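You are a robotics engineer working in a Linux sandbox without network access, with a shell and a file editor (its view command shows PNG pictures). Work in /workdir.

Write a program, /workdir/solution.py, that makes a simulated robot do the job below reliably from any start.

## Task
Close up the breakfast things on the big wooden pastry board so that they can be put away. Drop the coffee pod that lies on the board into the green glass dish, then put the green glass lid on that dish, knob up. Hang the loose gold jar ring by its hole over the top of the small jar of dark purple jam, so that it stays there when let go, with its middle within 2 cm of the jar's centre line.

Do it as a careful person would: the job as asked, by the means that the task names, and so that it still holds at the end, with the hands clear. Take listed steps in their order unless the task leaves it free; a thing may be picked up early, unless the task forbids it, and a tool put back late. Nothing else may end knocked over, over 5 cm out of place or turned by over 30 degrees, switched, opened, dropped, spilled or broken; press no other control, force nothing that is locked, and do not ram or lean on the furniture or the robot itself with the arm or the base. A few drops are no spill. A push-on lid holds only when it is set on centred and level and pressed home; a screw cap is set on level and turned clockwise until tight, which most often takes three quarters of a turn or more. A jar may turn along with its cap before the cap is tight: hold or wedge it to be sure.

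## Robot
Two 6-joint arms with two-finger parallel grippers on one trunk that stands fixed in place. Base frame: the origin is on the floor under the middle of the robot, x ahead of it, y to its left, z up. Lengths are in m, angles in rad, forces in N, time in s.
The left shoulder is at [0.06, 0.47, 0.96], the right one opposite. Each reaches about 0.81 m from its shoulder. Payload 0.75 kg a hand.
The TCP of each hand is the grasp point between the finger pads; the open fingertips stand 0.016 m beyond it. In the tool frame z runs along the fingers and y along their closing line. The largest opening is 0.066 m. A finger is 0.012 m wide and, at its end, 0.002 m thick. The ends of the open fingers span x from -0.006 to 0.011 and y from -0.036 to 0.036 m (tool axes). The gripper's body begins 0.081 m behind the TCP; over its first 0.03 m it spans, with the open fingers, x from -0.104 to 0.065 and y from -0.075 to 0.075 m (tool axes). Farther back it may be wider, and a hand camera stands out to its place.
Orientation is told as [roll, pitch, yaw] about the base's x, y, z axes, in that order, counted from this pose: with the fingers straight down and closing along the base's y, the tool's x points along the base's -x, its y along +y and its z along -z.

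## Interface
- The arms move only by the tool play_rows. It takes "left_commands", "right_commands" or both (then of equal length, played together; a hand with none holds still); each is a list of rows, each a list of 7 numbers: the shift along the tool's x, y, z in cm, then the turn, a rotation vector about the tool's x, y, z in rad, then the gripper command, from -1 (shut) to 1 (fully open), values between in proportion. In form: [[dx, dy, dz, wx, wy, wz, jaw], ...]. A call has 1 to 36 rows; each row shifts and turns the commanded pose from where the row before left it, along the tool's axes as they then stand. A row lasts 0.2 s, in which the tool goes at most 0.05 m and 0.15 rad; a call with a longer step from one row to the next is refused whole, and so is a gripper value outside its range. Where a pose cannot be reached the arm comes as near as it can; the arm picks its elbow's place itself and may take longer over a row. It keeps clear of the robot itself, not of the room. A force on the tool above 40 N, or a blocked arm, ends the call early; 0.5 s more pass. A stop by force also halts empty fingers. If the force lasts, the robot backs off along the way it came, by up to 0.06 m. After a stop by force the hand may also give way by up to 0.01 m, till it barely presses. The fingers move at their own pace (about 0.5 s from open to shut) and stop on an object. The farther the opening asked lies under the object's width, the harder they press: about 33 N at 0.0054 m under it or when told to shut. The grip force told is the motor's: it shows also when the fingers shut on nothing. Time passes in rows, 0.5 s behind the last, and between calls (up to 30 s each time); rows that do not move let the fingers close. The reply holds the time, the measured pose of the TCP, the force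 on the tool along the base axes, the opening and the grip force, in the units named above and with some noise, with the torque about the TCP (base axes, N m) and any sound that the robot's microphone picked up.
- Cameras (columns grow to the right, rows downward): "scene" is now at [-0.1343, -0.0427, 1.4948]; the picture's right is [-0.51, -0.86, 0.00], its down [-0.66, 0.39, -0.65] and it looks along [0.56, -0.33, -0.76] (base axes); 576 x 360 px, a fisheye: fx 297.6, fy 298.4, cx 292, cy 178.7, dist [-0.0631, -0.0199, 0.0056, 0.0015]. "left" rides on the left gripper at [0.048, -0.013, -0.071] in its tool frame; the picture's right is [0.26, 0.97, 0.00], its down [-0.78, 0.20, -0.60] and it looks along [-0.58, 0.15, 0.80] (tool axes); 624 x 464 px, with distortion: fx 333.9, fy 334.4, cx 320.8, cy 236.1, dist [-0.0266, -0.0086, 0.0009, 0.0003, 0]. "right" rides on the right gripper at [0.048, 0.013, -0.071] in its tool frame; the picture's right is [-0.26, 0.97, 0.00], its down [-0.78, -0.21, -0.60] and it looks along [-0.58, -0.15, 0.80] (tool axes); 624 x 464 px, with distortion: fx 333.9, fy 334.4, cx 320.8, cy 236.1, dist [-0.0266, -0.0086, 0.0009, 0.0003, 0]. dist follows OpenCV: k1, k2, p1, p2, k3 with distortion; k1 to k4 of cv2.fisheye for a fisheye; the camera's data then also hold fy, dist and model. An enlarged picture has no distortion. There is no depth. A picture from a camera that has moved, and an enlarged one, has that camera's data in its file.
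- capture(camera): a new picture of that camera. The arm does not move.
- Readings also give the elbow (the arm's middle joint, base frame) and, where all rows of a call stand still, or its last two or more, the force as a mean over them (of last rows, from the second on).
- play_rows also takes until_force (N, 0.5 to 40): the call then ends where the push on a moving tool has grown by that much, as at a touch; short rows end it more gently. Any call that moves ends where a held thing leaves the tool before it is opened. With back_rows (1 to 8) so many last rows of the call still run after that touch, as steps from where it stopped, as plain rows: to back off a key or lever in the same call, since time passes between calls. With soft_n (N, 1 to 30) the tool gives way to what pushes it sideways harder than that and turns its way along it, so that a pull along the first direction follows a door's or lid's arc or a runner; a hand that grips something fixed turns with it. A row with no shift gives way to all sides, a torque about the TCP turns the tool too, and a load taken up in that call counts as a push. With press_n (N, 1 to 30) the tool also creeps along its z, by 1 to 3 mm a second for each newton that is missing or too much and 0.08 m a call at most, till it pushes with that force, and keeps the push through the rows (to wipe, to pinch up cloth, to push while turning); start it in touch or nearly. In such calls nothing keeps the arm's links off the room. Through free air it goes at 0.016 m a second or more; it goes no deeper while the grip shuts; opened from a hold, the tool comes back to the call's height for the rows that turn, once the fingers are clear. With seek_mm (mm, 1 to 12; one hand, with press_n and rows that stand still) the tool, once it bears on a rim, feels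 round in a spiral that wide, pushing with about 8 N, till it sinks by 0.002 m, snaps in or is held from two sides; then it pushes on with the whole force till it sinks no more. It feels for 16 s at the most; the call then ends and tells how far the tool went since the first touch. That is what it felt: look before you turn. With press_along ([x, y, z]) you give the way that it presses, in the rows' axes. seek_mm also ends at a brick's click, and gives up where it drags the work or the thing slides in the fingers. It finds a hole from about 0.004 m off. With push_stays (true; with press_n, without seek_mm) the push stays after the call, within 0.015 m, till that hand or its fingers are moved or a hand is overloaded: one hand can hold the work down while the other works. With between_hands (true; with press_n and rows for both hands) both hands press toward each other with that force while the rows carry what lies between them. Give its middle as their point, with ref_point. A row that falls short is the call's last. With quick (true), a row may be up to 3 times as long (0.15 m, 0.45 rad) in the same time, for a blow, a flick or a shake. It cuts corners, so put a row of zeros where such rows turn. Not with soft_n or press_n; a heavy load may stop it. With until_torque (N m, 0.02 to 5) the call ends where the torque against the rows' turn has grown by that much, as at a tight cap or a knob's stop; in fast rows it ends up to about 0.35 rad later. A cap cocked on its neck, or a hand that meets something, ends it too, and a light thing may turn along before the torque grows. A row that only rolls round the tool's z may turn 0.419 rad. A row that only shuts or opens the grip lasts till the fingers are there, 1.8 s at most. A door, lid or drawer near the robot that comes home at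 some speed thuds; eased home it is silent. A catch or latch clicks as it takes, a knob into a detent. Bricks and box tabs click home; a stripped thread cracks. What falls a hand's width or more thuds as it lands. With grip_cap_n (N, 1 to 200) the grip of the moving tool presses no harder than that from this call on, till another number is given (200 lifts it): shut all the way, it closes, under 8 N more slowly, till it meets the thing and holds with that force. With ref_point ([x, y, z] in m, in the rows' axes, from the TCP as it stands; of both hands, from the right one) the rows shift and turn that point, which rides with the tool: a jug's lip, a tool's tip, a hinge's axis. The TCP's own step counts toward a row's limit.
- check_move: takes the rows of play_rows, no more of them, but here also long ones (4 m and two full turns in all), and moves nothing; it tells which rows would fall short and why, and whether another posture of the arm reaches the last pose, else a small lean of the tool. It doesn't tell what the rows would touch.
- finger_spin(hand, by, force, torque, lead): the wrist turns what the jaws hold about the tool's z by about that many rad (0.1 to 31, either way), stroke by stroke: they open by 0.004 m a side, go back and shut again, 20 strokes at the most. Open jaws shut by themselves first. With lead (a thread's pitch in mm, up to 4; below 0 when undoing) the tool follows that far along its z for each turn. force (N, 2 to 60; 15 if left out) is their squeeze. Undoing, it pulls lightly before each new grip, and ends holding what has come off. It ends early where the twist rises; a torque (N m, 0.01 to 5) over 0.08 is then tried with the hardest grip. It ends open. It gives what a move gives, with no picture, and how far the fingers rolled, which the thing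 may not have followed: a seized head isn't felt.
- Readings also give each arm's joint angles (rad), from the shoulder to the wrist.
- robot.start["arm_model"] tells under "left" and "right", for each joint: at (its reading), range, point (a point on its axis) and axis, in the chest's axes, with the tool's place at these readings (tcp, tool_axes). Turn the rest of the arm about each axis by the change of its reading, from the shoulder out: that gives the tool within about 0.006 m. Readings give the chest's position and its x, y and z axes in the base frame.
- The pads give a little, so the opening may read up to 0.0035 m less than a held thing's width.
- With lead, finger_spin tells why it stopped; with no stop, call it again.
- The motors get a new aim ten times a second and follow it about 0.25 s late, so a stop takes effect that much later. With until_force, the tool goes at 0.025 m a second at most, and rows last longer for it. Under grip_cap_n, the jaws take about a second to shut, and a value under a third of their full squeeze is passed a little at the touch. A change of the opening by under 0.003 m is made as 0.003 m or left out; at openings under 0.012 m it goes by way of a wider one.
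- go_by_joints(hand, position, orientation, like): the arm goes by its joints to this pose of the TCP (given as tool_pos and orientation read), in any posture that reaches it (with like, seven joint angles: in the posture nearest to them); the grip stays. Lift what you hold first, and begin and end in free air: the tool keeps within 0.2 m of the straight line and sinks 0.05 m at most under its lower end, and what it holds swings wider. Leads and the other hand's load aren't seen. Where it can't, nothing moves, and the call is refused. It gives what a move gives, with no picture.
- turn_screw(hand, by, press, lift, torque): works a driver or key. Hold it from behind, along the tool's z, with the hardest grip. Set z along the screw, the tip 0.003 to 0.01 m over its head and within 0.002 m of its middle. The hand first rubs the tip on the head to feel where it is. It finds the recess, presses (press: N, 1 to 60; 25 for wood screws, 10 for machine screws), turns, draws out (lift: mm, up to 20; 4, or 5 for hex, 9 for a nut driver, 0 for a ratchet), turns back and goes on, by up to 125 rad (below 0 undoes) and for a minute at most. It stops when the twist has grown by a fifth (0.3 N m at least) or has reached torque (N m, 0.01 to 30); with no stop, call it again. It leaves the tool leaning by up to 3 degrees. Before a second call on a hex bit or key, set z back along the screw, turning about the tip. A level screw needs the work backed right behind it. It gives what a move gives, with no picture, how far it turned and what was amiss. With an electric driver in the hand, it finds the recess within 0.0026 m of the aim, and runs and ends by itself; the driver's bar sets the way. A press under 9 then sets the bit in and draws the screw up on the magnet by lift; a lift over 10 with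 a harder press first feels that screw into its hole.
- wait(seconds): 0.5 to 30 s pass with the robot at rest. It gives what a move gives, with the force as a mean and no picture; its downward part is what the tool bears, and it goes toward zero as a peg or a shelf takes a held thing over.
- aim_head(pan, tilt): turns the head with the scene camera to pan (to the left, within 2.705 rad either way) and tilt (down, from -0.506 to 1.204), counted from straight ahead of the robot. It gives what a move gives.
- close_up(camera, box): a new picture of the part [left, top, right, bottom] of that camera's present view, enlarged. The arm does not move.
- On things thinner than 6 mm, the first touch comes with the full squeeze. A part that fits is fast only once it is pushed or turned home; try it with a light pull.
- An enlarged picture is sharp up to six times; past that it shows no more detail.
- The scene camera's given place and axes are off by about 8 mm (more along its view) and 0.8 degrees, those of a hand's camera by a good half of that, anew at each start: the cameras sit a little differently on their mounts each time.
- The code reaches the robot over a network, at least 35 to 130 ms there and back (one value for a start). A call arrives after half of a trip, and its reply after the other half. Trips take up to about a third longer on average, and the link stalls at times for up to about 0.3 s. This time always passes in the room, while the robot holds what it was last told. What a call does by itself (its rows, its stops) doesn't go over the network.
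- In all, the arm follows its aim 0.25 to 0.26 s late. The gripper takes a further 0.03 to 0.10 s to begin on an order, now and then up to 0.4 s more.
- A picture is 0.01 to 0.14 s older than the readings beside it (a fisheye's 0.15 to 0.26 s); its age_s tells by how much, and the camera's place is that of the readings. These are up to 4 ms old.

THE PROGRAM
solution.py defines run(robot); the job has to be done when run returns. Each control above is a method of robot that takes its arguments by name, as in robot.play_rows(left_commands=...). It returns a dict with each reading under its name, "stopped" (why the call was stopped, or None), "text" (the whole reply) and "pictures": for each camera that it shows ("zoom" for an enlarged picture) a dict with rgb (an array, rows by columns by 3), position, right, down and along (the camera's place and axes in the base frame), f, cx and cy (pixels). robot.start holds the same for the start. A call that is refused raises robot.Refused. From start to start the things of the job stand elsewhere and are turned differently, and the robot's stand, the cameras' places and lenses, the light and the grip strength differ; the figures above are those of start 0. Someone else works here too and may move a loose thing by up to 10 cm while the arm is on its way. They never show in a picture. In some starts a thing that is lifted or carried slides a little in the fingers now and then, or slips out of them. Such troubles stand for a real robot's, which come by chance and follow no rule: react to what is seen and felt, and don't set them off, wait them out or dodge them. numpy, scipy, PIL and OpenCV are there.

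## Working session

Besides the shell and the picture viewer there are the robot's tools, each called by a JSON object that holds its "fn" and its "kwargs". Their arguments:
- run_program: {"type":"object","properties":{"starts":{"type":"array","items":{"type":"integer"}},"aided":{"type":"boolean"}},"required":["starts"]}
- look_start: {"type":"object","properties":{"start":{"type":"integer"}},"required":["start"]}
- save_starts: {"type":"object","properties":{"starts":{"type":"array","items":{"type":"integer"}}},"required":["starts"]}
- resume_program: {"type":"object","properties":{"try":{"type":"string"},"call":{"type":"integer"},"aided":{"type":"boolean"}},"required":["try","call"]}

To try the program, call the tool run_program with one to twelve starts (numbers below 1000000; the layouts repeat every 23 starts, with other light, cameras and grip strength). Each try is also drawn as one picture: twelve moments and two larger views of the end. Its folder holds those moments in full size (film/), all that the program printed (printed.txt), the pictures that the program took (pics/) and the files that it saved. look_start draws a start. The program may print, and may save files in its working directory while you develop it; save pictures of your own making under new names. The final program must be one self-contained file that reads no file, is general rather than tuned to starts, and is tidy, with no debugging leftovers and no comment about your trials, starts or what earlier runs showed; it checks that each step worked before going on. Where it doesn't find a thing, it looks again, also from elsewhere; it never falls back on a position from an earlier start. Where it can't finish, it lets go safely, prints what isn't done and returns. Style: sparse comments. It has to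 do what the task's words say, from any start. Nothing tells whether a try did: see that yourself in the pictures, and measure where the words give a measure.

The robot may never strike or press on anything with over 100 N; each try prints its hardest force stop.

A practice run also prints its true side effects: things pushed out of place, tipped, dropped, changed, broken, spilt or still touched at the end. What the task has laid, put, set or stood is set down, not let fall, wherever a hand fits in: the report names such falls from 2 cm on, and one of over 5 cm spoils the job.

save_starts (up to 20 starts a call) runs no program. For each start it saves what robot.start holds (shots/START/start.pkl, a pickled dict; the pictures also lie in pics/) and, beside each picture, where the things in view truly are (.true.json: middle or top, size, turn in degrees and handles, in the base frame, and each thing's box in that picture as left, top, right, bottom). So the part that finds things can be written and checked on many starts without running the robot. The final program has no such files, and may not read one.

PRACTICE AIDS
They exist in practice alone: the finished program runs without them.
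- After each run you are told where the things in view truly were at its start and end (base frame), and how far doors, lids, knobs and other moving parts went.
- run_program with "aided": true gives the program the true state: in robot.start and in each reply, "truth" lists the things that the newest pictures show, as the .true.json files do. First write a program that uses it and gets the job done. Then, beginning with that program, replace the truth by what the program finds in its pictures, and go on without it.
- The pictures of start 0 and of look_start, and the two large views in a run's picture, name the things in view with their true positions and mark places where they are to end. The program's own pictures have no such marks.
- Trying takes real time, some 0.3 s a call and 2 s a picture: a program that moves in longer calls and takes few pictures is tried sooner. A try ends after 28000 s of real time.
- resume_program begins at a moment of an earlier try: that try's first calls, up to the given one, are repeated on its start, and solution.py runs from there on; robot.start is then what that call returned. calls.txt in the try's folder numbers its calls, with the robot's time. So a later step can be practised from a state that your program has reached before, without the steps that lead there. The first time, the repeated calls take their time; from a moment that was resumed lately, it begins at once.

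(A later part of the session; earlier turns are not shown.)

```bash
cd /workdir; cat src/*job*.py
```

```text
ATTEMPTS = 6
SEATINGS = 4
LID_SAG = 0.002
STIR = 0.004 * np.array([(np.cos(2.75 * i), np.sin(2.75 * i), 0) for i in range(27)] + [(0, 0, 0)])


def dip(axis):
    """How far the low side of the ring's hole lies under its middle."""
    return 0.031 * np.linalg.norm(axis[:2])


class Job:
    def __init__(self, robot):
        self.robot = robot
        self.board = Board(robot)
        self.hands = [Hand(robot, 'left'), Hand(robot, 'right')]
        self.placed = set()
        self.origin = None
        self.lid_slack = 0.004

    def prepare(self):
        for hand in self.hands:
            hand.swing(hand.home)
            hand.grip(OPEN)
            hand.look()
        for pan, tilt in HEAD_AIMS:
            self.board.aim(pan, tilt)
            self.board.survey()
            if len(self.board.things) == len(SHAPES):
                break

    def need(self, *kinds):
        """Finds some things, and sees whether the others that are loose on the board have been moved."""
        for kind in self.board.things.keys() - self.placed - set(kinds):
            self.board.find(kind, self.board)
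        for kind in kinds:
            if not (self.board.find(kind, self.board) or any(self.look_out(hand, kind) for hand in self.hands)):
                raise Setback(f'the {kind} was not found')
        return [self.board.things[kind] for kind in kinds]

    def look_out(self, hand, kind):
        """Looks for a thing from the side of the board, with a hand's camera."""
        side = np.sign(hand.shoulder[1])
        hand.glide([Pose(np.array([0.5, 0.3 * side, 1.17]), facing(0.65, -1.2 * side))], 0.03)
        hand.look()
        for mark in ('jar', 'lid', 'dish'):
            if mark != kind and mark in self.board.things and self.tried(self.align, hand, self.board.things[mark]):
                break
        found = self.board.find(kind, hand)
        hand.glide([hand.home], 0.03)
        if found:
            self.board.follow(kind, [])
        return found

    def travel(self, hand, goal):
        """Goes up, across and down, as low as is clear of the things."""
        cloud = np.vstack([hand.cloud(hand.width)] + (solids(hand.held) if hand.held else []))
        start, goal = hand.pose, within_reach(hand, goal)
        for height in np.arange(min(start.pos[2], goal.pos[2]), 1.25, 0.01):
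            ends = [within_reach(hand, raised(p, max(0, height - p.pos[2]))) for p in (start, goal)]
            if all(min(self.board.gaps(placed(cloud, p) - hand.bias).values()) > 0.015
                   for p in between(*ends, 0.015)):
                break
        hand.doubt = hand.doubt + np.eye(3) * min(0.03 * np.linalg.norm(goal.pos - start.pos), 0.008) ** 2
        hand.glide(ends, 0.025)
        hand.settle(goal, 0.003)

    def retreat(self, hand):
        """Puts back what a hand still holds and takes it home."""
        if hand.holds():
            self.travel(hand, raised(self.origin, 0.015))
            self.set_down(hand, self.origin, 0.003)
        if hand.held:
            self.let_go(hand)
        hand.glide([backed(raised(hand.pose, 0.025), 0.025)], 0.006)
        hand.glide([within_reach(hand, raised(hand.pose, hand.home.pos[2] - hand.pose.pos[2])), hand.home], 0.03)
        hand.swing(hand.home)
        hand.grip(OPEN)

    def sight(self, hand, guess, spread):
        """Finds a thing with the hand's camera and ties the hand's frame to it."""
        view = hand.look()
        thing = view.track(guess, spread, (0.015, 0.015, 0.015, 0.04 if spread > 0.02 else 0.01), hand.finger_covers())
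        if thing.score < 0.75 * SURE[guess.kind]:
            raise Setback(f'the {guess.kind} is not where it was')
        if guess.axis[2] > 0.99:
            thing = hand.straighten(thing)
        hand.tie(middle(thing) - middle(self.board.things[thing.kind]), middle(thing) - view.eye, 0.002)
        return thing

    def pick(self, thing, goal, stiffness):
        """Takes up a thing so that it can be brought to a goal, and gives the hand."""
        grip = GRIPS[thing.kind]
        hand, rot, side = choose_grasp(self.board, self.hands, thing, goal, stiffness)
        self.travel(hand, moved(backed(grasp_pose(thing, rot, side), 0.075), hand.bias))
        self.board.expect(thing.kind, hand.scene_covers())
        thing = self.sight(hand, shifted(thing, hand.bias), 0.03)
        hand.grip(grip.opening)
        for distance in (0.04, 0.015):
            hand.settle(backed(grasp_pose(thing, rot, side), distance), 0.002)
            thing = self.sight(hand, thing, 0.009)
        hand.settle(grasp_pose(thing, rot, side))
        hand.grip(0.0, grip_cap_n=grip.force)
        if grip.aside and hand.width > 0.0035:
            # The thin wall sits askew between the pads; a little farther back it turns flat against them.
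            hand.grip(grip.opening)
            thing = shifted(thing, -0.01 * ahead(rot))
            hand.settle(grasp_pose(thing, rot, side))
            hand.grip(0.0)
        hand.held, self.origin = in_tool(thing, hand.pose), hand.pose
        if not hand.holds():
            raise Setback(f'the fingers missed the {thing.kind}')
        taken = self.board.things.pop(thing.kind)
        nearest = min(self.board.things.values(), key=lambda t: apart(t, taken) - RADIUS[t.kind])
        away = unit((taken.foot - nearest.foot) * [1, 1, 0])
        hand.glide([moved(hand.pose, 0.02 * UP + 0.005 * away)], 0.005)
        self.check_hold(hand)
        return hand

    def check_hold(self, hand):
        """Makes sure that the load is still in the fingers, and notes how it sits there."""
        load = hand.load()
        if not hand.holds():
            raise Setback(f'the {load.kind} slipped out of the fingers')
        covers = hand.finger_covers() + self.board.lookalikes(load, hand.bias)
        seen = hand.look().track(load, 0.009, (0.005, 0.005, 0.005, 0.1), covers)
        if seen.score > 0.75 * SURE[load.kind]:
            hand.held = in_tool(seen, hand.pose)
        if hand.overhang() > HEIGHT[load.kind] - 0.0045:
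            raise Setback(f'the {load.kind} has slid to the ends of the fingers')

    def watch(self, hand, thing):
        self.travel(hand, choose_post(self.board, hand, thing))
        hand.look()
        self.align(hand, thing)

    def align(self, hand, thing):
        """Ties the hand's frame to the top of a thing that it has looked at from afar."""
        view = hand.zoom(top(thing), 0.16)
        covers = self.board.hiding(thing, view.eye)
        shifts = lattice(0.05, 0.05, 0.002) @ across(unit(top(thing) - view.eye))
        hand.bias = hand.bias + view.best_shifts([thing], shifts, 0.003, covers, 1)[0].foot - thing.foot
        for _ in range(2):
            seen = hand.zoom(top(thing), 0.1).track(thing, 0.006, (0.015, 0.015, 0.015, 0.04), covers)
            if seen.score < 0.85 * SURE[thing.kind]:
                raise Setback(f'the {thing.kind} cannot be seen from the side')
            hand.bias = top(hand.straighten(shifted(seen, hand.bias))) - top(thing)

    def spot_load(self, hand, cameras, spread):
        """Ties the hand's frame to the scene camera's by the load, and gives the load as the cameras see it."""
        hand.doubt, axis = hand.doubt + np.eye(3) * (spread / 2) ** 2, 0.1 * hand.load().axis
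        for camera in cameras:
            guess = shifted(hand.load(), -hand.bias)
            view = camera.zoom(middle(guess), 0.1)
            distance = np.linalg.norm(middle(guess) - view.eye)
            covers = [c for c in hand.scene_covers() if np.linalg.norm(c - view.eye, axis=1).min() < distance]
            if guess.kind == 'ring':
                covers += self.board.hiding(guess, view.eye, 'jar') + self.board.lookalikes(guess)
            seen = view.track(guess, spread, (spread, spread, spread, 0.07), covers)
            if seen.score > 0.85 * SURE[guess.kind]:
                hand.tie(middle(hand.load()) - middle(seen), middle(seen) - view.eye, 0.0025 / seen.score ** 2)
                axis = axis + seen.axis
        return centred(hand.held.kind, middle(hand.load()) - hand.bias, unit(axis))

    def bring(self, hand, target, spots, stiffness, hover, without=()):
        """Carries the load to just above the best of some spots on a target, and gives the pose that puts it there."""
        for _ in range(3):
            held = hand.held
            spot, rot = choose_delivery(self.board, hand, held, spots, stiffness, hover, without)
            self.travel(hand, bringing(held, spot + hand.bias + hover * UP, rot))
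            self.check_hold(hand)
            if held.axis @ hand.held.axis > np.cos(0.07):
                break
        self.spot_load(hand, [self.board], 0.015)
        self.board.expect(target, hand.scene_covers() + solids(shifted(hand.load(), -hand.bias)))
        return bringing(hand.held, spot + hand.bias, rot)

    def set_down(self, hand, pose, press):
        hand.settle(raised(pose, 0.007))
        hand.glide([raised(pose, -press)], 0.003, learn=False)

    def let_go(self, hand):
        kind, hand.held = hand.held.kind, None
        hand.grip(GRIPS[kind].release, grip_cap_n=200)

    def pod_into_dish(self):
        dish, pod = self.need('dish', 'pod')
        lowest = dish.foot + (0.012 + HEIGHT['pod'] / 2) * UP
        stiffness = 20 * (pod.axis[2] > 0.9)
        hand = self.pick(pod, lowest + 0.035 * UP, stiffness)
        back = unit((hand.shoulder - dish.foot) * [1, 1, 0])
        spots = [(250 * drop + 30 * near, lowest + drop * UP + near * back)
                 for drop in np.arange(10) * 0.004 for near in (0, 0.012, 0.024)]
        hand.settle(self.bring(hand, 'dish', spots, stiffness, 0.04), 0.003)
        self.let_go(hand)

    def lid_onto_dish(self):
        dish, lid = self.need('dish', 'lid')
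        spot = top(dish) + [LID_SAG, 0, HEIGHT['lid'] / 2]
        hand = self.pick(lid, spot + 0.015 * UP, 300)
        self.set_down(hand, self.bring(hand, 'dish', [(0, spot)], 300, 0.02), 0.007)
        self.let_go(hand)

    def ring_onto_jar(self):
        """The ring's hole barely takes the jar's top, so the free hand watches from the side as well."""
        jar, ring = self.need('jar', 'ring')
        spot = top(jar) + HEIGHT['ring'] / 2 * UP
        hand = self.pick(ring, spot + 0.04 * UP, 150)
        free = next(other for other in self.hands if other is not hand)
        cameras = [self.board, free] if self.tried(self.watch, free, jar) else [self.board]
        rot = self.bring(hand, 'jar', [(0, spot)], 300, 0.035, ['jar']).rot
        if (rot @ hand.held.axis)[2] < np.cos(0.25):
            raise Setback('the ring sits askew in the fingers')
        for tries_left in reversed(range(SEATINGS)):
            lowest, highest = self.seat(hand, top(jar), cameras)
            if (highest if tries_left else lowest) < -0.0025:
                return self.shake_off(hand)
            hand.glide([raised(hand.pose, 0.012 - lowest)], 0.003, learn=False)
            self.check_hold(hand)
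            jar = self.board.follow('jar', hand.scene_covers() + solids(shifted(hand.load(), -hand.bias)))
        raise Setback('the ring does not go over the jar')

    def seat(self, hand, spot, cameras):
        """Lowers the ring while stirring it to and fro, and gives the span of its rim's heights over the jar's top."""
        def at(height, aside=0):
            return Pose(spot + hand.bias + height * UP + aside - rot @ hand.held.foot, rot)

        for hover, spread in ((0.012, 0.012), (0.005, 0.005)):
            rot = hand.level(self.spot_load(hand, cameras, spread))
            while np.linalg.norm(hand.wrist(at(0))) > REACH + 0.007 and dip(rot @ hand.held.axis) < 0.008:
                rot = turn(0.01 * np.cross(ahead(rot), UP)) @ rot
            hand.settle(at(hover + dip(rot @ hand.held.axis)), 0.003)
        depth = np.clip(hand.overhang() - 0.001, 0.004, 0.006)
        strokes = list(map(at, np.linspace(0.002 + dip(rot @ hand.held.axis), -depth, len(STIR)), STIR))
        for first in range(0, len(strokes), 7):
            hand.glide(strokes[first:first + 7], 0.0015, learn=False, fine=True)
        hand.relax()
        ring = self.spot_load(hand, cameras, 0.005)
        return (ring.foot - spot)[2] + np.array([-1, 1]) * dip(ring.axis)

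    def shake_off(self, hand):
        """Lets the ring go, rocking the fingers as they rise, since one may be pinched between ring and jar."""
        self.let_go(hand)
        pos, rot = hand.pose
        hand.glide([Pose(pos + 0.001 * i * UP, turn(0.12 * way * rot[:, 1]) @ rot)
                    for i, way in enumerate([1, -1, 1, -1, 1, -1, 0], 1)], 0.004, learn=False)

    def pod_is_in(self):
        return self.board.pod_share(*self.need('dish')) > 0.06

    def lid_is_on(self):
        """A lid that sits off centre is set on anew, with a little more slack each time."""
        self.lid_slack = min(self.lid_slack + 0.002, 0.012)
        dish = self.board.things['dish']
        lid = self.board.lid_over(dish)
        if lid:
            self.board.things['lid'] = lid
        return bool(lid) and apart(lid, dish) < self.lid_slack and lid.axis[2] > np.cos(0.12)

    def ring_is_on(self):
        jar = self.board.follow('jar', [])
        ring = self.board.ring_over(jar)
        return bool(ring) and apart(ring, jar) < 0.02

    def tried(self, action, *arguments):
        """Does an action or a check and tells whether it went well; a setback is printed."""
        try:
            return action(*arguments) in (None, True)
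        except (Setback, self.robot.Refused) as setback:
            print(f'Setback: {setback}')
            return False

    def see_through(self, kind, step, check):
        if kind in self.placed and self.tried(check):
            return True
        self.placed.discard(kind)
        for _ in range(ATTEMPTS):
            self.tried(step)
            for hand in self.hands:
                for _ in range(3):
                    if np.linalg.norm(hand.pose.pos - hand.home.pos) > 0.04:
                        self.tried(self.retreat, hand)
            if self.tried(check):
                self.placed |= {kind, 'dish'} if kind == 'lid' else {kind}
                return True
        return False


def run(robot):
    job = Job(robot)
    pod = 'pod', job.pod_into_dish, job.pod_is_in
    lid = 'lid', job.lid_onto_dish, job.lid_is_on
    ring = 'ring', job.ring_onto_jar, job.ring_is_on
    job.tried(job.prepare)
    # The lid is checked once more at the end, since the work on the ring is done right beside it.
    for step in (pod, lid, ring, lid):
        if not job.see_through(*step):
            break
    undone = [step.__name__.replace('_', ' ') for kind, step, _ in (pod, lid, ring) if kind not in job.placed]
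    print('Not done: ' + ', '.join(undone) if undone else 'Done.')
```

```bash
cd /workdir; cat src/10_head.py src/20_vision.py
```

```text
from collections import namedtuple

import cv2
import numpy as np
from scipy.spatial.transform import Rotation

UP = np.array([0.0, 0.0, 1.0])


def unit(v):
    return v / np.linalg.norm(v, axis=-1, keepdims=True)


def turn(vector):
    return Rotation.from_rotvec(vector).as_matrix()


def rotvec(matrix):
    return Rotation.from_matrix(matrix).as_rotvec()


def across(axis):
    """Two unit vectors square to an axis."""
    first = unit(np.cross(axis, np.eye(3)[np.argmin(np.abs(axis))]))
    return np.array([first, np.cross(axis, first)])


def lattice(half_x, half_y, step):
    nx, ny = round(half_x / step), round(half_y / step)
    return step * np.array([(i, j) for i in range(-nx, nx + 1) for j in range(-ny, ny + 1)], float)


# Contrast of a part against its surround, as weights on (green - red, blue - green, brightness).
GOLD, GREEN, WHITE = np.array([-1.5, -3, 0]), np.array([1.5, -0.3, -1.3]), np.array([3, 3, 0])
RED, DARK, SILVER, STEEL = np.array([[-3, 0.3, 0], [0, 0, -1.5], [0, 3, 0], [1, 2.5, -0.6]])

Part = namedtuple('Part', 'profile contrast samples behind through side', defaults=((), (), 0))

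# Profiles are (radius, height above the foot) in mm. Parts with a side show only from above (1) or below (-1).
SHAPES = {
    'dish': {
        'bowl': Part([(41.8, 0), (58.6, 13.9), (68.4, 29.7), (74.3, 45.9), (72.3, 65.7)], GREEN, 80)},
    'lid': {
        'dome': Part([(70.5, 0), (67.1, 15.5), (54.4, 31.9), (34.6, 45.3), (12, 52)], GREEN, 64, ['knob', 'stem']),
        'stem': Part([(7, 50), (13.2, 71.7)], STEEL, 0),
        'knob': Part([(13.2, 71.7), (10.8, 82.2), (0.2, 98)], STEEL, 48)},
    'pod': {
        'flange': Part([(23, 39), (25.2, 43.5)], WHITE, 24, side=-1),
        'label': Part([(18.4, 44.3)], -RED, 24, side=1),
        'print': Part([(24.1, 43.7)], RED, 24, side=1),
        'body': Part([(17.2, 0), (18.4, 2), (21.8, 40)], WHITE, 48, behind=['flange'])},
    'ring': {
        'wall': Part([(35.6, 0), (35.6, 14), (29, 16)], GOLD, 56),
        'top': Part([(28.9, 16)], -GOLD, 40, through=['bottom']),
        'bottom': Part([(33.8, 1.6)], -GOLD, 40, through=['top'])},
    'jar': {
        'band': Part([(30.5, 76.3), (30.6, 89.3), (29.6, 92)], GOLD, 56),
        'disc': Part([(24.8, 90.9)], SILVER, 32),
        'jam': Part([(29, 1.4), (31.1, 52.3)], DARK, 32, behind=['band'])},
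    'ramekin': {
        'wall': Part([(36.6, 0), (42.5, 45.2)], RED, 48),
        'inside': Part([(40.1, 44.6)], -RED, 40)},
}
RADIUS = {'pod': 0.025, 'ring': 0.036, 'jar': 0.035, 'dish': 0.074, 'lid': 0.071, 'ramekin': 0.043}
HEIGHT = {'pod': 0.044, 'ring': 0.016, 'jar': 0.092, 'dish': 0.066, 'lid': 0.098, 'ramekin': 0.046}
CIRCLE = np.array([[np.cos(a), np.sin(a)] for a in np.arange(40) * np.pi / 20])

Edges = namedtuple('Edges', 'points normals contrast')
Thing = namedtuple('Thing', 'kind foot axis score flipped', defaults=(UP, 0.0, False))


def middle(thing):
    return thing.foot + thing.axis * HEIGHT[thing.kind] / 2


def top(thing):
    return thing.foot + thing.axis * HEIGHT[thing.kind]


def shifted(thing, shift):
    return thing._replace(foot=thing.foot + shift)


def centred(kind, centre, axis):
    return Thing(kind, centre - axis * HEIGHT[kind] / 2, axis)


def solid(thing, name):
    profile = np.array(SHAPES[thing.kind][name].profile) / 1000
    base, axis = (top(thing), -thing.axis) if thing.flipped else (thing.foot, thing.axis)
    return (base + profile[:, :1, None] * (CIRCLE @ across(axis)) + profile[:, 1:, None] * axis).reshape(-1, 3)


def solids(thing):
    return [solid(thing, name) for name in SHAPES[thing.kind]]


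class Sight:
    """Outlines of convex clouds of points, as seen from an eye that looks at a spot."""

    def __init__(self, eye, spot):
        self.eye, self.along = eye, unit(spot - eye)
        self.plane = across(self.along)

    def flat(self, points):
        return (points - self.eye) @ self.plane.T / np.maximum((points - self.eye) @ self.along, 0.005)[:, None]

    def border(self, cloud):
        order = cv2.convexHull(np.float32(1000 * self.flat(cloud)), returnPoints=False)[:, 0]
        return cloud[np.append(order, order[0])]

    def within(self, points, border):
        corners = self.flat(border)
        edge, offset = np.diff(corners, axis=0), self.flat(points)[:, None] - corners[:-1]
        return np.all(edge[:, 0] * offset[..., 1] >= edge[:, 1] * offset[..., 0], axis=1)

    def edges(self, border, count, contrast):
        arc = np.append(0, np.cumsum(np.linalg.norm(np.diff(self.flat(border), axis=0), axis=1)))
        at = np.linspace(0, arc[-1], 2 * count + 1)[1::2]
        points = np.stack([np.interp(at, arc, border[:, i]) for i in range(3)], 1)
        normals = unit(np.cross(np.diff(border, axis=0)[np.searchsorted(arc, at) - 1], points - self.eye))
        return np.hstack([points, normals, np.tile(contrast, (count, 1))])


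def outline(thing, eye, covers=()):
    """The edges that a thing shows to an eye; covers are convex clouds of points in front of it."""
    sight = Sight(eye, middle(thing))
    borders = {name: sight.border(solid(thing, name)) for name in SHAPES[thing.kind]}
    covers = [sight.border(cover) for cover in covers]
    elevation = unit(eye - top(thing)) @ thing.axis
    rows = []
    for name, part in SHAPES[thing.kind].items():
        turned_away = part.side and part.side * elevation < 0.15
        edges = sight.edges(borders[name], 0 if turned_away else part.samples, part.contrast)
        for other in [borders[n] for n in part.behind] + covers:
            edges = edges[~sight.within(edges[:, :3], other)]
        for other in part.through:
            edges = edges[sight.within(edges[:, :3], borders[other])]
        rows.append(edges)
    return Edges(*np.split(np.vstack(rows), 3, axis=1))


def support(votes):
    """The mean vote of some edges, marked down where they are few."""
    return votes.sum(-1) / max(votes.shape[-1], 30)


class View:
    def __init__(self, picture):
        self.rgb = picture['rgb']
        self.eye = np.array(picture['position'], float)
        self.axes = Rotation.from_matrix([picture[k] for k in ('right', 'down', 'along')]).as_matrix()
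        self.focal = np.array([picture['f'], picture.get('fy', picture['f'])])
        self.centre = np.array([picture['cx'], picture['cy']])
        self.dist = picture.get('dist')
        self.fisheye = picture.get('model') == 'fisheye'
        self.layers = {}

    def project(self, points):
        local = (points - self.eye) @ self.axes.T
        xy = local[..., :2] / np.maximum(local[..., 2:], 1e-3)
        r2 = xy[..., :1] ** 2 + xy[..., 1:] ** 2 + 1e-12
        if self.fisheye:
            angle = np.arctan(np.sqrt(r2))
            xy = xy * angle * np.polyval([*self.dist[::-1], 1], angle ** 2) / np.sqrt(r2)
        elif self.dist is not None:
            k1, k2, p1, p2, k3 = self.dist
            skew = np.array([p2, p1])
            xy = xy * (np.polyval([k3, k2, k1, 1], np.minimum(r2, 3)) + 2 * (xy @ skew)[..., None]) + r2 * skew
        return xy * self.focal + self.centre

    def shows(self, points, margin=3):
        pixels = self.project(points)
        return np.all((pixels > margin) & (pixels < np.array(self.rgb.shape[1::-1]) - margin), axis=-1)

    def box(self, spot, radius):
        """The square part of the picture around a spot."""
        size = np.array(self.rgb.shape[1::-1])
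        side = int(np.clip(2 * radius * self.focal[0] / np.linalg.norm(spot - self.eye), 96, size.min()))
        corner = np.clip(self.project(spot) - side / 2, 0, size - side).astype(int).tolist()
        return corner + [c + side for c in corner]

    def sample(self, points, blur):
        """Colour at a grid of 3D points, smoothed by about blur metres; NaN outside the picture."""
        distance = np.linalg.norm(points[len(points) // 2].mean(0) - self.eye)
        level = int(np.clip(np.round(2 * np.log2(blur * self.focal[0] / distance)), 0, 7))
        if level not in self.layers:
            r, g, b = cv2.split(np.log(cv2.GaussianBlur(np.float32(self.rgb), (0, 0), 0.7) + 10))
            self.layers[level] = cv2.GaussianBlur(cv2.merge([g - r, b - g, g]), (0, 0), 0.7 * 2 ** (level / 2))
        pixels = np.float32(self.project(points))
        return cv2.remap(self.layers[level], pixels, None, cv2.INTER_LINEAR, borderValue=(np.nan,) * 3)

    def contrasts(self, edges, shifts, gap):
        """For each shift of the edges, the colour inside each of them less that outside."""
        inner, outer = (self.sample(edges.points + side * gap * edges.normals + shifts[:, None], 0.7 * gap)
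                        for side in (-1, 1))
        return np.nan_to_num(inner - outer)

    def agreement(self, edges, shifts, gap):
        if not len(edges.points):
            return np.zeros(len(shifts))
        return support(np.tanh(np.einsum('sec,ec->se', self.contrasts(edges, shifts, gap), edges.contrast)))

    def offsets(self, edges, reach):
        """How far out along its normal each edge lies in the picture, and how clear it is."""
        steps = np.linspace(-1.25, 1.25, 31) * reach
        colours = self.sample(edges.points[:, None] + steps[:, None] * edges.normals[:, None], reach / 8)
        line = np.einsum('esc,ec->es', colours, edges.contrast)
        drop = np.maximum(np.nan_to_num(line[:, :-6] - line[:, 6:]), 0)
        steps = steps[3:-3]
        best = np.argmax(drop * np.exp(-(steps / reach) ** 2), axis=1)
        peak = drop ** 3 * (np.abs(np.arange(len(steps)) - best[:, None]) <= 4) + 1e-9
        return peak @ steps / peak.sum(1), np.tanh(2 * drop[np.arange(len(best)), best])

    def adjust(self, edges, pivot, reach, give, so_far):
        """The small shift and turn that lay the edges on those in the picture, and the share that then fit."""
        offset, clear = self.offsets(edges, reach)
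        jacobian = np.hstack([edges.normals, np.cross(edges.points - pivot, edges.normals)])
        prior = np.diag((0.001 / np.array([*give, give[3], give[3]])) ** 2)
        step = np.zeros(6)
        for scale in (1.0, 0.5, 0.3, 0.3):
            weighted = jacobian.T * clear / (1 + ((offset - jacobian @ step) / (scale * reach)) ** 2) ** 2
            step = np.linalg.solve(weighted @ jacobian + prior, weighted @ offset - prior @ so_far)
        return step, support(clear / (1 + ((offset - jacobian @ step) / (0.6 * reach)) ** 2))

    def refine(self, thing, give, covers=(), reaches=(6, 4, 3, 2, 2)):
        """Fits a thing's outline; give tells how far off (x, y, z, lean) the guess may be."""
        total = np.zeros(6)
        for reach in reaches:
            edges = outline(thing, self.eye, covers)
            shown = self.shows(edges.points)
            if shown.sum() < 12:
                return thing._replace(score=0.0)
            pivot, reach = middle(thing), max(reach, 4 * (thing.kind == 'dish'))
            step, score = self.adjust(Edges(*(e[shown] for e in edges)), pivot, reach / 1000, give, total)
            total += step
            lean = turn(step[3:])
            foot = pivot + step[:3] + lean @ (thing.foot - pivot)
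            thing = thing._replace(foot=foot, axis=lean @ thing.axis, score=score)
        return thing

    def best_shifts(self, guesses, shifts, gap, covers, count):
        """The best few distinct ones of all guesses under all shifts."""
        scores = np.array([self.agreement(outline(g, self.eye, covers), shifts, gap) for g in guesses])
        feet = np.array([g.foot for g in guesses])[:, None] + shifts
        rays = unit(feet - self.eye) * np.linalg.norm(feet.mean((0, 1)) - self.eye)
        best = []
        for _ in range(count):
            i = np.unravel_index(np.argmax(scores), scores.shape)
            best.append(guesses[i[0]]._replace(foot=feet[i], score=scores[i]))
            scores[np.linalg.norm(rays - rays[i], axis=-1) < 0.6 * RADIUS[guesses[0].kind]] = -1
        return best

    def search_level(self, guess, spread, covers=(), count=3):
        """Likely places of a thing at the height of the guess, up to spread (x, y) away from it."""
        cells = [shifted(guess, [x, y, 0]) for x, y in lattice(*spread, 0.08)]
        gap = 0.004 if RADIUS[guess.kind] < 0.06 else 0.006
        shifts = np.pad(lattice(0.04, 0.04, gap), ((0, 0), (0, 1)))
        return self.best_shifts(cells, shifts, gap, covers, count)

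    def track(self, guess, spread, give, covers=()):
        """Finds a thing that is within spread of the guess in any direction."""
        sight = unit(middle(guess) - self.eye)
        distance = np.linalg.norm(middle(guess) - self.eye)
        depths = np.unique(lattice(spread, 0, 0.08 * distance)[:, 0])
        guesses = [shifted(guess, d * sight) for d in depths]
        found = self.best_shifts(guesses, lattice(spread, spread, 0.003) @ across(sight), 0.003, covers, 2)
        fits = [self.refine(f, give, covers) for f in [guess] + found]
        return max(fits, key=lambda f: f.score - 0.1 * np.linalg.norm(f.foot - guess.foot) / spread)
```

```bash
cd /workdir; cat src/30_arm.py src/40_hand.py
```

```text
JOINTS = [0, 1, 3, 4, 5, 6]
TOOL_DOWN = np.diag([-1.0, 1.0, -1.0])
OPEN = 0.066

Pose = namedtuple('Pose', 'pos rot')


class Setback(Exception):
    """A step did not go as planned and has to be begun again."""


def facing(tilt, heading):
    """Tool axes with the fingers tilted forward from straight down, closing along a level line."""
    return Rotation.from_euler('xyz', [0, -tilt, heading]).as_matrix() @ TOOL_DOWN


def difference(start, end):
    return np.append(end.pos - start.pos, rotvec(end.rot @ start.rot.T))


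def between(start, end, stride, swing=0.1):
    """Poses along the straight way from start (left out) to end."""
    gap = difference(start, end)
    count = int(max(np.linalg.norm(gap[:3]) / stride, np.linalg.norm(gap[3:]) / swing)) + 1
    return [Pose(start.pos + t * gap[:3], turn(t * gap[3:]) @ start.rot) for t in np.arange(1, count + 1) / count]


class Arm:
    """One arm. Its joints stick, so each is commanded ahead of its goal by a lead that is learnt while moving."""

    def __init__(self, robot, side):
        self.robot, self.side = robot, side
        self.model = {k: np.array(v) for k, v in robot.start['arm_model'][side].items()}
        self.chest = np.array(robot.start['chest position'])
        self.shoulder = self.chest + self.model['point'][1]
        self.learnt = np.zeros((2, 6))
        self.model_error = np.zeros(6)
        self.lean = np.eye(3)
        self.opening = OPEN
        self.read(robot.start)
        self.aim = self.reading

    @property
    def pose(self):
        """The reading, turned by the lean that the hand's camera has shown it to have."""
        return Pose(self.reading.pos, self.lean @ self.reading.rot)

    def read(self, reply):
        rot = Rotation.from_euler('xyz', reply[self.side + '_orientation']).as_matrix() @ TOOL_DOWN
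        self.reading = Pose(np.array(reply[self.side + '_tool_pos']), rot)
        self.joints = np.array(reply[self.side + '_joint angles'])[JOINTS]
        self.model_error = self.model_error + difference(self.forward(self.joints)[0], self.reading)
        self.width = reply[self.side + '_gripper_width']
        if reply['stopped']:
            self.aim = self.reading
            raise Setback(f'the {self.side} arm was stopped: {reply["stopped"]}')

    def forward(self, joints):
        rot, pos, axes, pivots = np.eye(3), self.chest, [], []
        for j, angle in zip(JOINTS, joints):
            axis, point = self.model['axis'][j], self.model['point'][j]
            axes.append(rot @ axis)
            pivots.append(rot @ point + pos)
            rot = rot @ turn(axis * (angle - self.model['at'][j]))
            pos = pivots[-1] - rot @ point
        shift, spin = self.model_error.reshape(2, 3)
        pose = Pose(rot @ self.model['tcp'] + pos + shift, turn(spin) @ rot @ self.model['tool_axes'].T)
        return pose, np.hstack([np.cross(axes, pose.pos - pivots), axes]).T

    def inverse(self, pose, joints, fine=False):
        """The joints for a pose. A fine move leaves the shoulder, which sticks most, and lets the tool's pitch give."""
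        weights, free = np.array([[30, 30, 30, 1, 1, 1], [1, 0, 1, 1, 1, 1]]) if fine else np.ones((2, 6))
        for _ in range(30):
            reached, jacobian = self.forward(joints)
            jacobian, gap = jacobian * np.outer(weights, free), difference(reached, pose) * weights
            step = np.linalg.solve(jacobian.T @ jacobian + 1e-5 * np.eye(6), jacobian.T @ gap)
            joints = joints + step / max(1, np.abs(step).max() / 0.3)
            if np.abs(step).max() < 1e-4:
                break
        return joints

    def wrist(self, pose):
        return pose.pos - 0.2 * pose.rot[:, 2] - self.shoulder

    def leads(self, pose):
        """Lead of each joint when it turns up (first row) and down."""
        shoulder = -0.04 - 0.122 * (np.hypot(*self.wrist(pose)[:2]) - 0.45)
        return self.learnt + [[0.004, 0, 0.003, 0.003, 0.008, 0.005],
                              [-0.003, min(shoulder, -0.01), -0.022, -0.007, -0.008, -0.005]]

    def play(self, poses, **options):
        rows, jaw = [], float(np.clip(2 * self.opening / OPEN - 1, -1, 1))
        for goal in poses:
            for pose in between(self.aim, goal, 0.045, 0.14):
                shift, spin = difference(self.aim, pose).reshape(2, 3) @ self.aim.rot
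                rows.append([*(100 * shift).tolist(), *spin.tolist(), jaw])
                self.aim = pose
        for first in range(0, len(rows), 36):
            self.read(self.robot.play_rows(**{self.side + '_commands': rows[first:first + 36]}, **options))

    def present_lead(self):
        return self.inverse(self.aim, self.joints) - self.joints

    def trace(self, poses, stride, learn, fine):
        joints = anchor = self.joints
        lead, way, aims = self.present_lead(), np.zeros(6), []
        if fine:
            lead[1] = max(lead[1], [0.7, 0.3] @ self.leads(self.pose)[:, 1])
        for start, end in zip([self.pose] + poses, poses):
            for pose in between(start, end, stride):
                joints = self.inverse(Pose(pose.pos, self.lean.T @ pose.rot), joints, fine)
                moving = np.abs(joints - anchor) > [0.0006, 0.0006, 0.001, 0.0015, 0.0015, 0.003]
                way, anchor = np.where(moving, np.sign(joints - anchor), way), np.where(moving, joints, anchor)
                lead = np.select([way > 0, way < 0], self.leads(pose), lead)
                aims.append(self.forward(joints + lead)[0])
        self.play(aims + aims[-1:])
        if learn:
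            surplus = self.present_lead() - self.leads(self.pose)
            self.learnt = np.clip(self.learnt + 0.7 * surplus * [way > 0, way < 0], -0.04, 0.04)

    def glide(self, poses, stride=0.02, learn=True, fine=False):
        """Goes straight from pose to pose. Friction alone can stop an outstretched arm, so that is tried again."""
        for tries_left in (2, 1, 0):
            try:
                return self.trace(poses, stride, learn, fine)
            except Setback as stop:
                if not (tries_left and 'force' in str(stop) and np.linalg.norm(self.wrist(self.pose)) > 0.53):
                    raise
                poses = poses[np.argmin([np.linalg.norm(pose.pos - self.pose.pos) for pose in poses]):]

    def settle(self, pose, tolerance=0.0012):
        for _ in range(5):
            self.glide([pose], 0.01)
            gap = difference(self.pose, pose)
            if np.linalg.norm(gap[:3]) < tolerance and np.linalg.norm(gap[3:]) < 0.03:
                break

    def relax(self):
        """Takes the push off every joint, so that the hand stays put when it lets go."""
        least, most = [[0.3, 0.7], [0.7, 0.3]] @ self.leads(self.pose)
        self.play([self.forward(self.joints + np.clip(self.present_lead(), least, most))[0]])

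    def swing(self, pose):
        """Goes by the joints through free air; this also makes the commanded pose known again."""
        orientation = Rotation.from_matrix(pose.rot @ TOOL_DOWN).as_euler('xyz')
        self.aim = pose
        self.read(self.robot.go_by_joints(hand=self.side, position=pose.pos.tolist(), orientation=orientation.tolist()))

    def grip(self, opening, **options):
        self.opening = opening
        self.play([self.aim], **options)


# Cross-sections (z, x from, x to, thickness) of a finger and boxes (x, y, z ranges) of the gripper, in mm.
FINGER = [(16, -2, 8, 1.4), (-14, -7.4, 14.6, 13.3), (-50, -30, 30, 25), (-80, -30, 30, 25)]
BODY = [(-22, 30, -75, 75, -105, -80), (-35, 35, -35, 35, -200, -105), (-125, -30, -22, 22, -140, -90)]
CAMERA = {'left': (40, 66, -28, -2, -100, -69), 'right': (40, 66, 2, 28, -100, -69)}
MOUNTS = np.array([(x, y, z) for x, y in lattice(0.012, 0.012, 0.0012) for z in np.arange(-7, 8) * 0.0018])
BLEND = np.array([[1, 0], [2 / 3, 1 / 3], [1 / 3, 2 / 3], [0, 1]])
FILLING = np.kron(np.kron(BLEND, BLEND), BLEND)


def placed(points, pose):
    return points @ pose.rot.T + pose.pos


def backed(pose, distance):
    return Pose(pose.pos - distance * pose.rot[:, 2], pose.rot)


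def raised(pose, height):
    return Pose(pose.pos + height * UP, pose.rot)


def moved(pose, shift):
    return Pose(pose.pos + shift, pose.rot)


def in_tool(thing, pose):
    return thing._replace(foot=(thing.foot - pose.pos) @ pose.rot, axis=thing.axis @ pose.rot)


def finger_blocks(opening):
    corners = [np.array([(x, 500 * opening + y, z) for z, *xs, thick in ends for x in xs for y in (0, thick)]) / 1000
               for ends in zip(FINGER, FINGER[1:])]
    return [block * [1, side, 1] for block in corners for side in (-1, 1)]


class Hand(Arm):
    """An arm with its gripper and camera. bias is its frame's shift from that of the scene camera."""

    def __init__(self, robot, side):
        super().__init__(robot, side)
        self.home = Pose(np.array([0.3, self.shoulder[1], 1.16]), facing(0, 0))
        self.bias, self.doubt = np.zeros(3), np.eye(3) * 0.012 ** 2
        self.mount, self.mount_scores = np.zeros(3), []
        self.held = self.wide = None

    def blocks(self, opening):
        boxes = [np.array([(x, y, z) for x in b[:2] for y in b[2:4] for z in b[4:]]) / 1000
                 for b in BODY + [CAMERA[self.side]]]
        return finger_blocks(opening) + boxes

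    def cloud(self, opening):
        return np.vstack([FILLING @ block for block in self.blocks(opening)])

    def scene_covers(self):
        return [placed(block, self.pose) - self.bias for block in self.blocks(self.width)]

    def finger_covers(self):
        return [placed(block, self.pose) for block in finger_blocks(self.width)[:4]]

    def tie(self, bias, sight, depth_error):
        """Takes in a measure of the bias that is sharp across a line of sight and less so along it."""
        noise = np.eye(3) * 0.001 ** 2 + np.outer(unit(sight), unit(sight)) * depth_error ** 2
        gain = self.doubt @ np.linalg.inv(self.doubt + noise)
        self.bias = self.bias + gain @ (bias - self.bias)
        self.doubt = self.doubt - gain @ self.doubt + np.eye(3) * 0.001 ** 2

    def holds(self):
        return bool(self.held) and GRIPS[self.held.kind].widths[0] <= self.width <= GRIPS[self.held.kind].widths[1]

    def load(self):
        return self.held._replace(foot=placed(self.held.foot, self.pose), axis=self.pose.rot @ self.held.axis)

    def overhang(self):
        """How far the load reaches down past the fingertips."""
        return np.min((finger_blocks(self.width)[0] - self.held.foot) @ self.held.axis)

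    def weigh_mounts(self, view):
        """Scores the camera's possible offsets on its mount by how well the fingertips' outline fits."""
        rows = []
        for block in finger_blocks(self.width)[:2]:
            sight = Sight(view.eye, placed(block.mean(0), self.reading))
            rows.append(sight.edges(sight.border(placed(block, self.reading)), 80, np.zeros(3)))
        rows = np.vstack(rows)
        tips = Edges(*np.split(rows[(rows[:, :3] - self.reading.pos) @ self.reading.rot[:, 2] > -0.012], 3, axis=1))
        contrasts = view.contrasts(tips, MOUNTS @ self.reading.rot.T, 0.0008)
        self.mount_scores.append(np.tanh(np.linalg.norm(contrasts * [4, 4, 2.5], axis=-1)).mean(1))
        weights = np.exp(80 * np.mean(self.mount_scores, axis=0) - 0.5 * np.sum((MOUNTS / 0.004) ** 2, axis=1))
        weights *= np.linalg.norm(MOUNTS - MOUNTS[np.argmax(weights)], axis=1) < 0.004
        self.mount = weights @ MOUNTS / weights.sum()

    def look(self):
        self.wide = View(self.robot.capture(camera=self.side)['pictures'][self.side])
        if self.held is None and self.width > 0.05:
            self.weigh_mounts(self.wide)
        return self.corrected(self.wide)

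    def corrected(self, view):
        view.eye = self.pose.pos + self.lean @ (view.eye - self.pose.pos) - self.pose.rot @ self.mount
        view.axes = view.axes @ self.lean.T
        return view

    def zoom(self, spot, radius):
        """An enlarged view of a spot in the last look, in the scene camera's frame."""
        box = self.wide.box(spot + self.bias, radius)
        view = self.corrected(View(self.robot.close_up(camera=self.side, box=box)['pictures']['zoom']))
        view.eye = view.eye - self.bias
        return view

    def straighten(self, upright):
        """Corrects the lean by a thing that is known to stand upright, and gives that thing's corrected place."""
        fix = turn(np.cross(upright.axis, UP))
        self.lean = fix @ self.lean
        centre = self.pose.pos + fix @ (middle(upright) - self.pose.pos)
        return upright._replace(foot=centre - UP * HEIGHT[upright.kind] / 2, axis=UP)

    def level(self, seen):
        """Corrects the lean by the load as other cameras see it, and gives the tool axes that hold the load level."""
        self.lean = turn(np.cross(self.load().axis, seen.axis)) @ self.lean
        self.bias = middle(self.load()) - middle(seen)
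        return turn(np.cross(seen.axis, UP)) @ self.pose.rot
```

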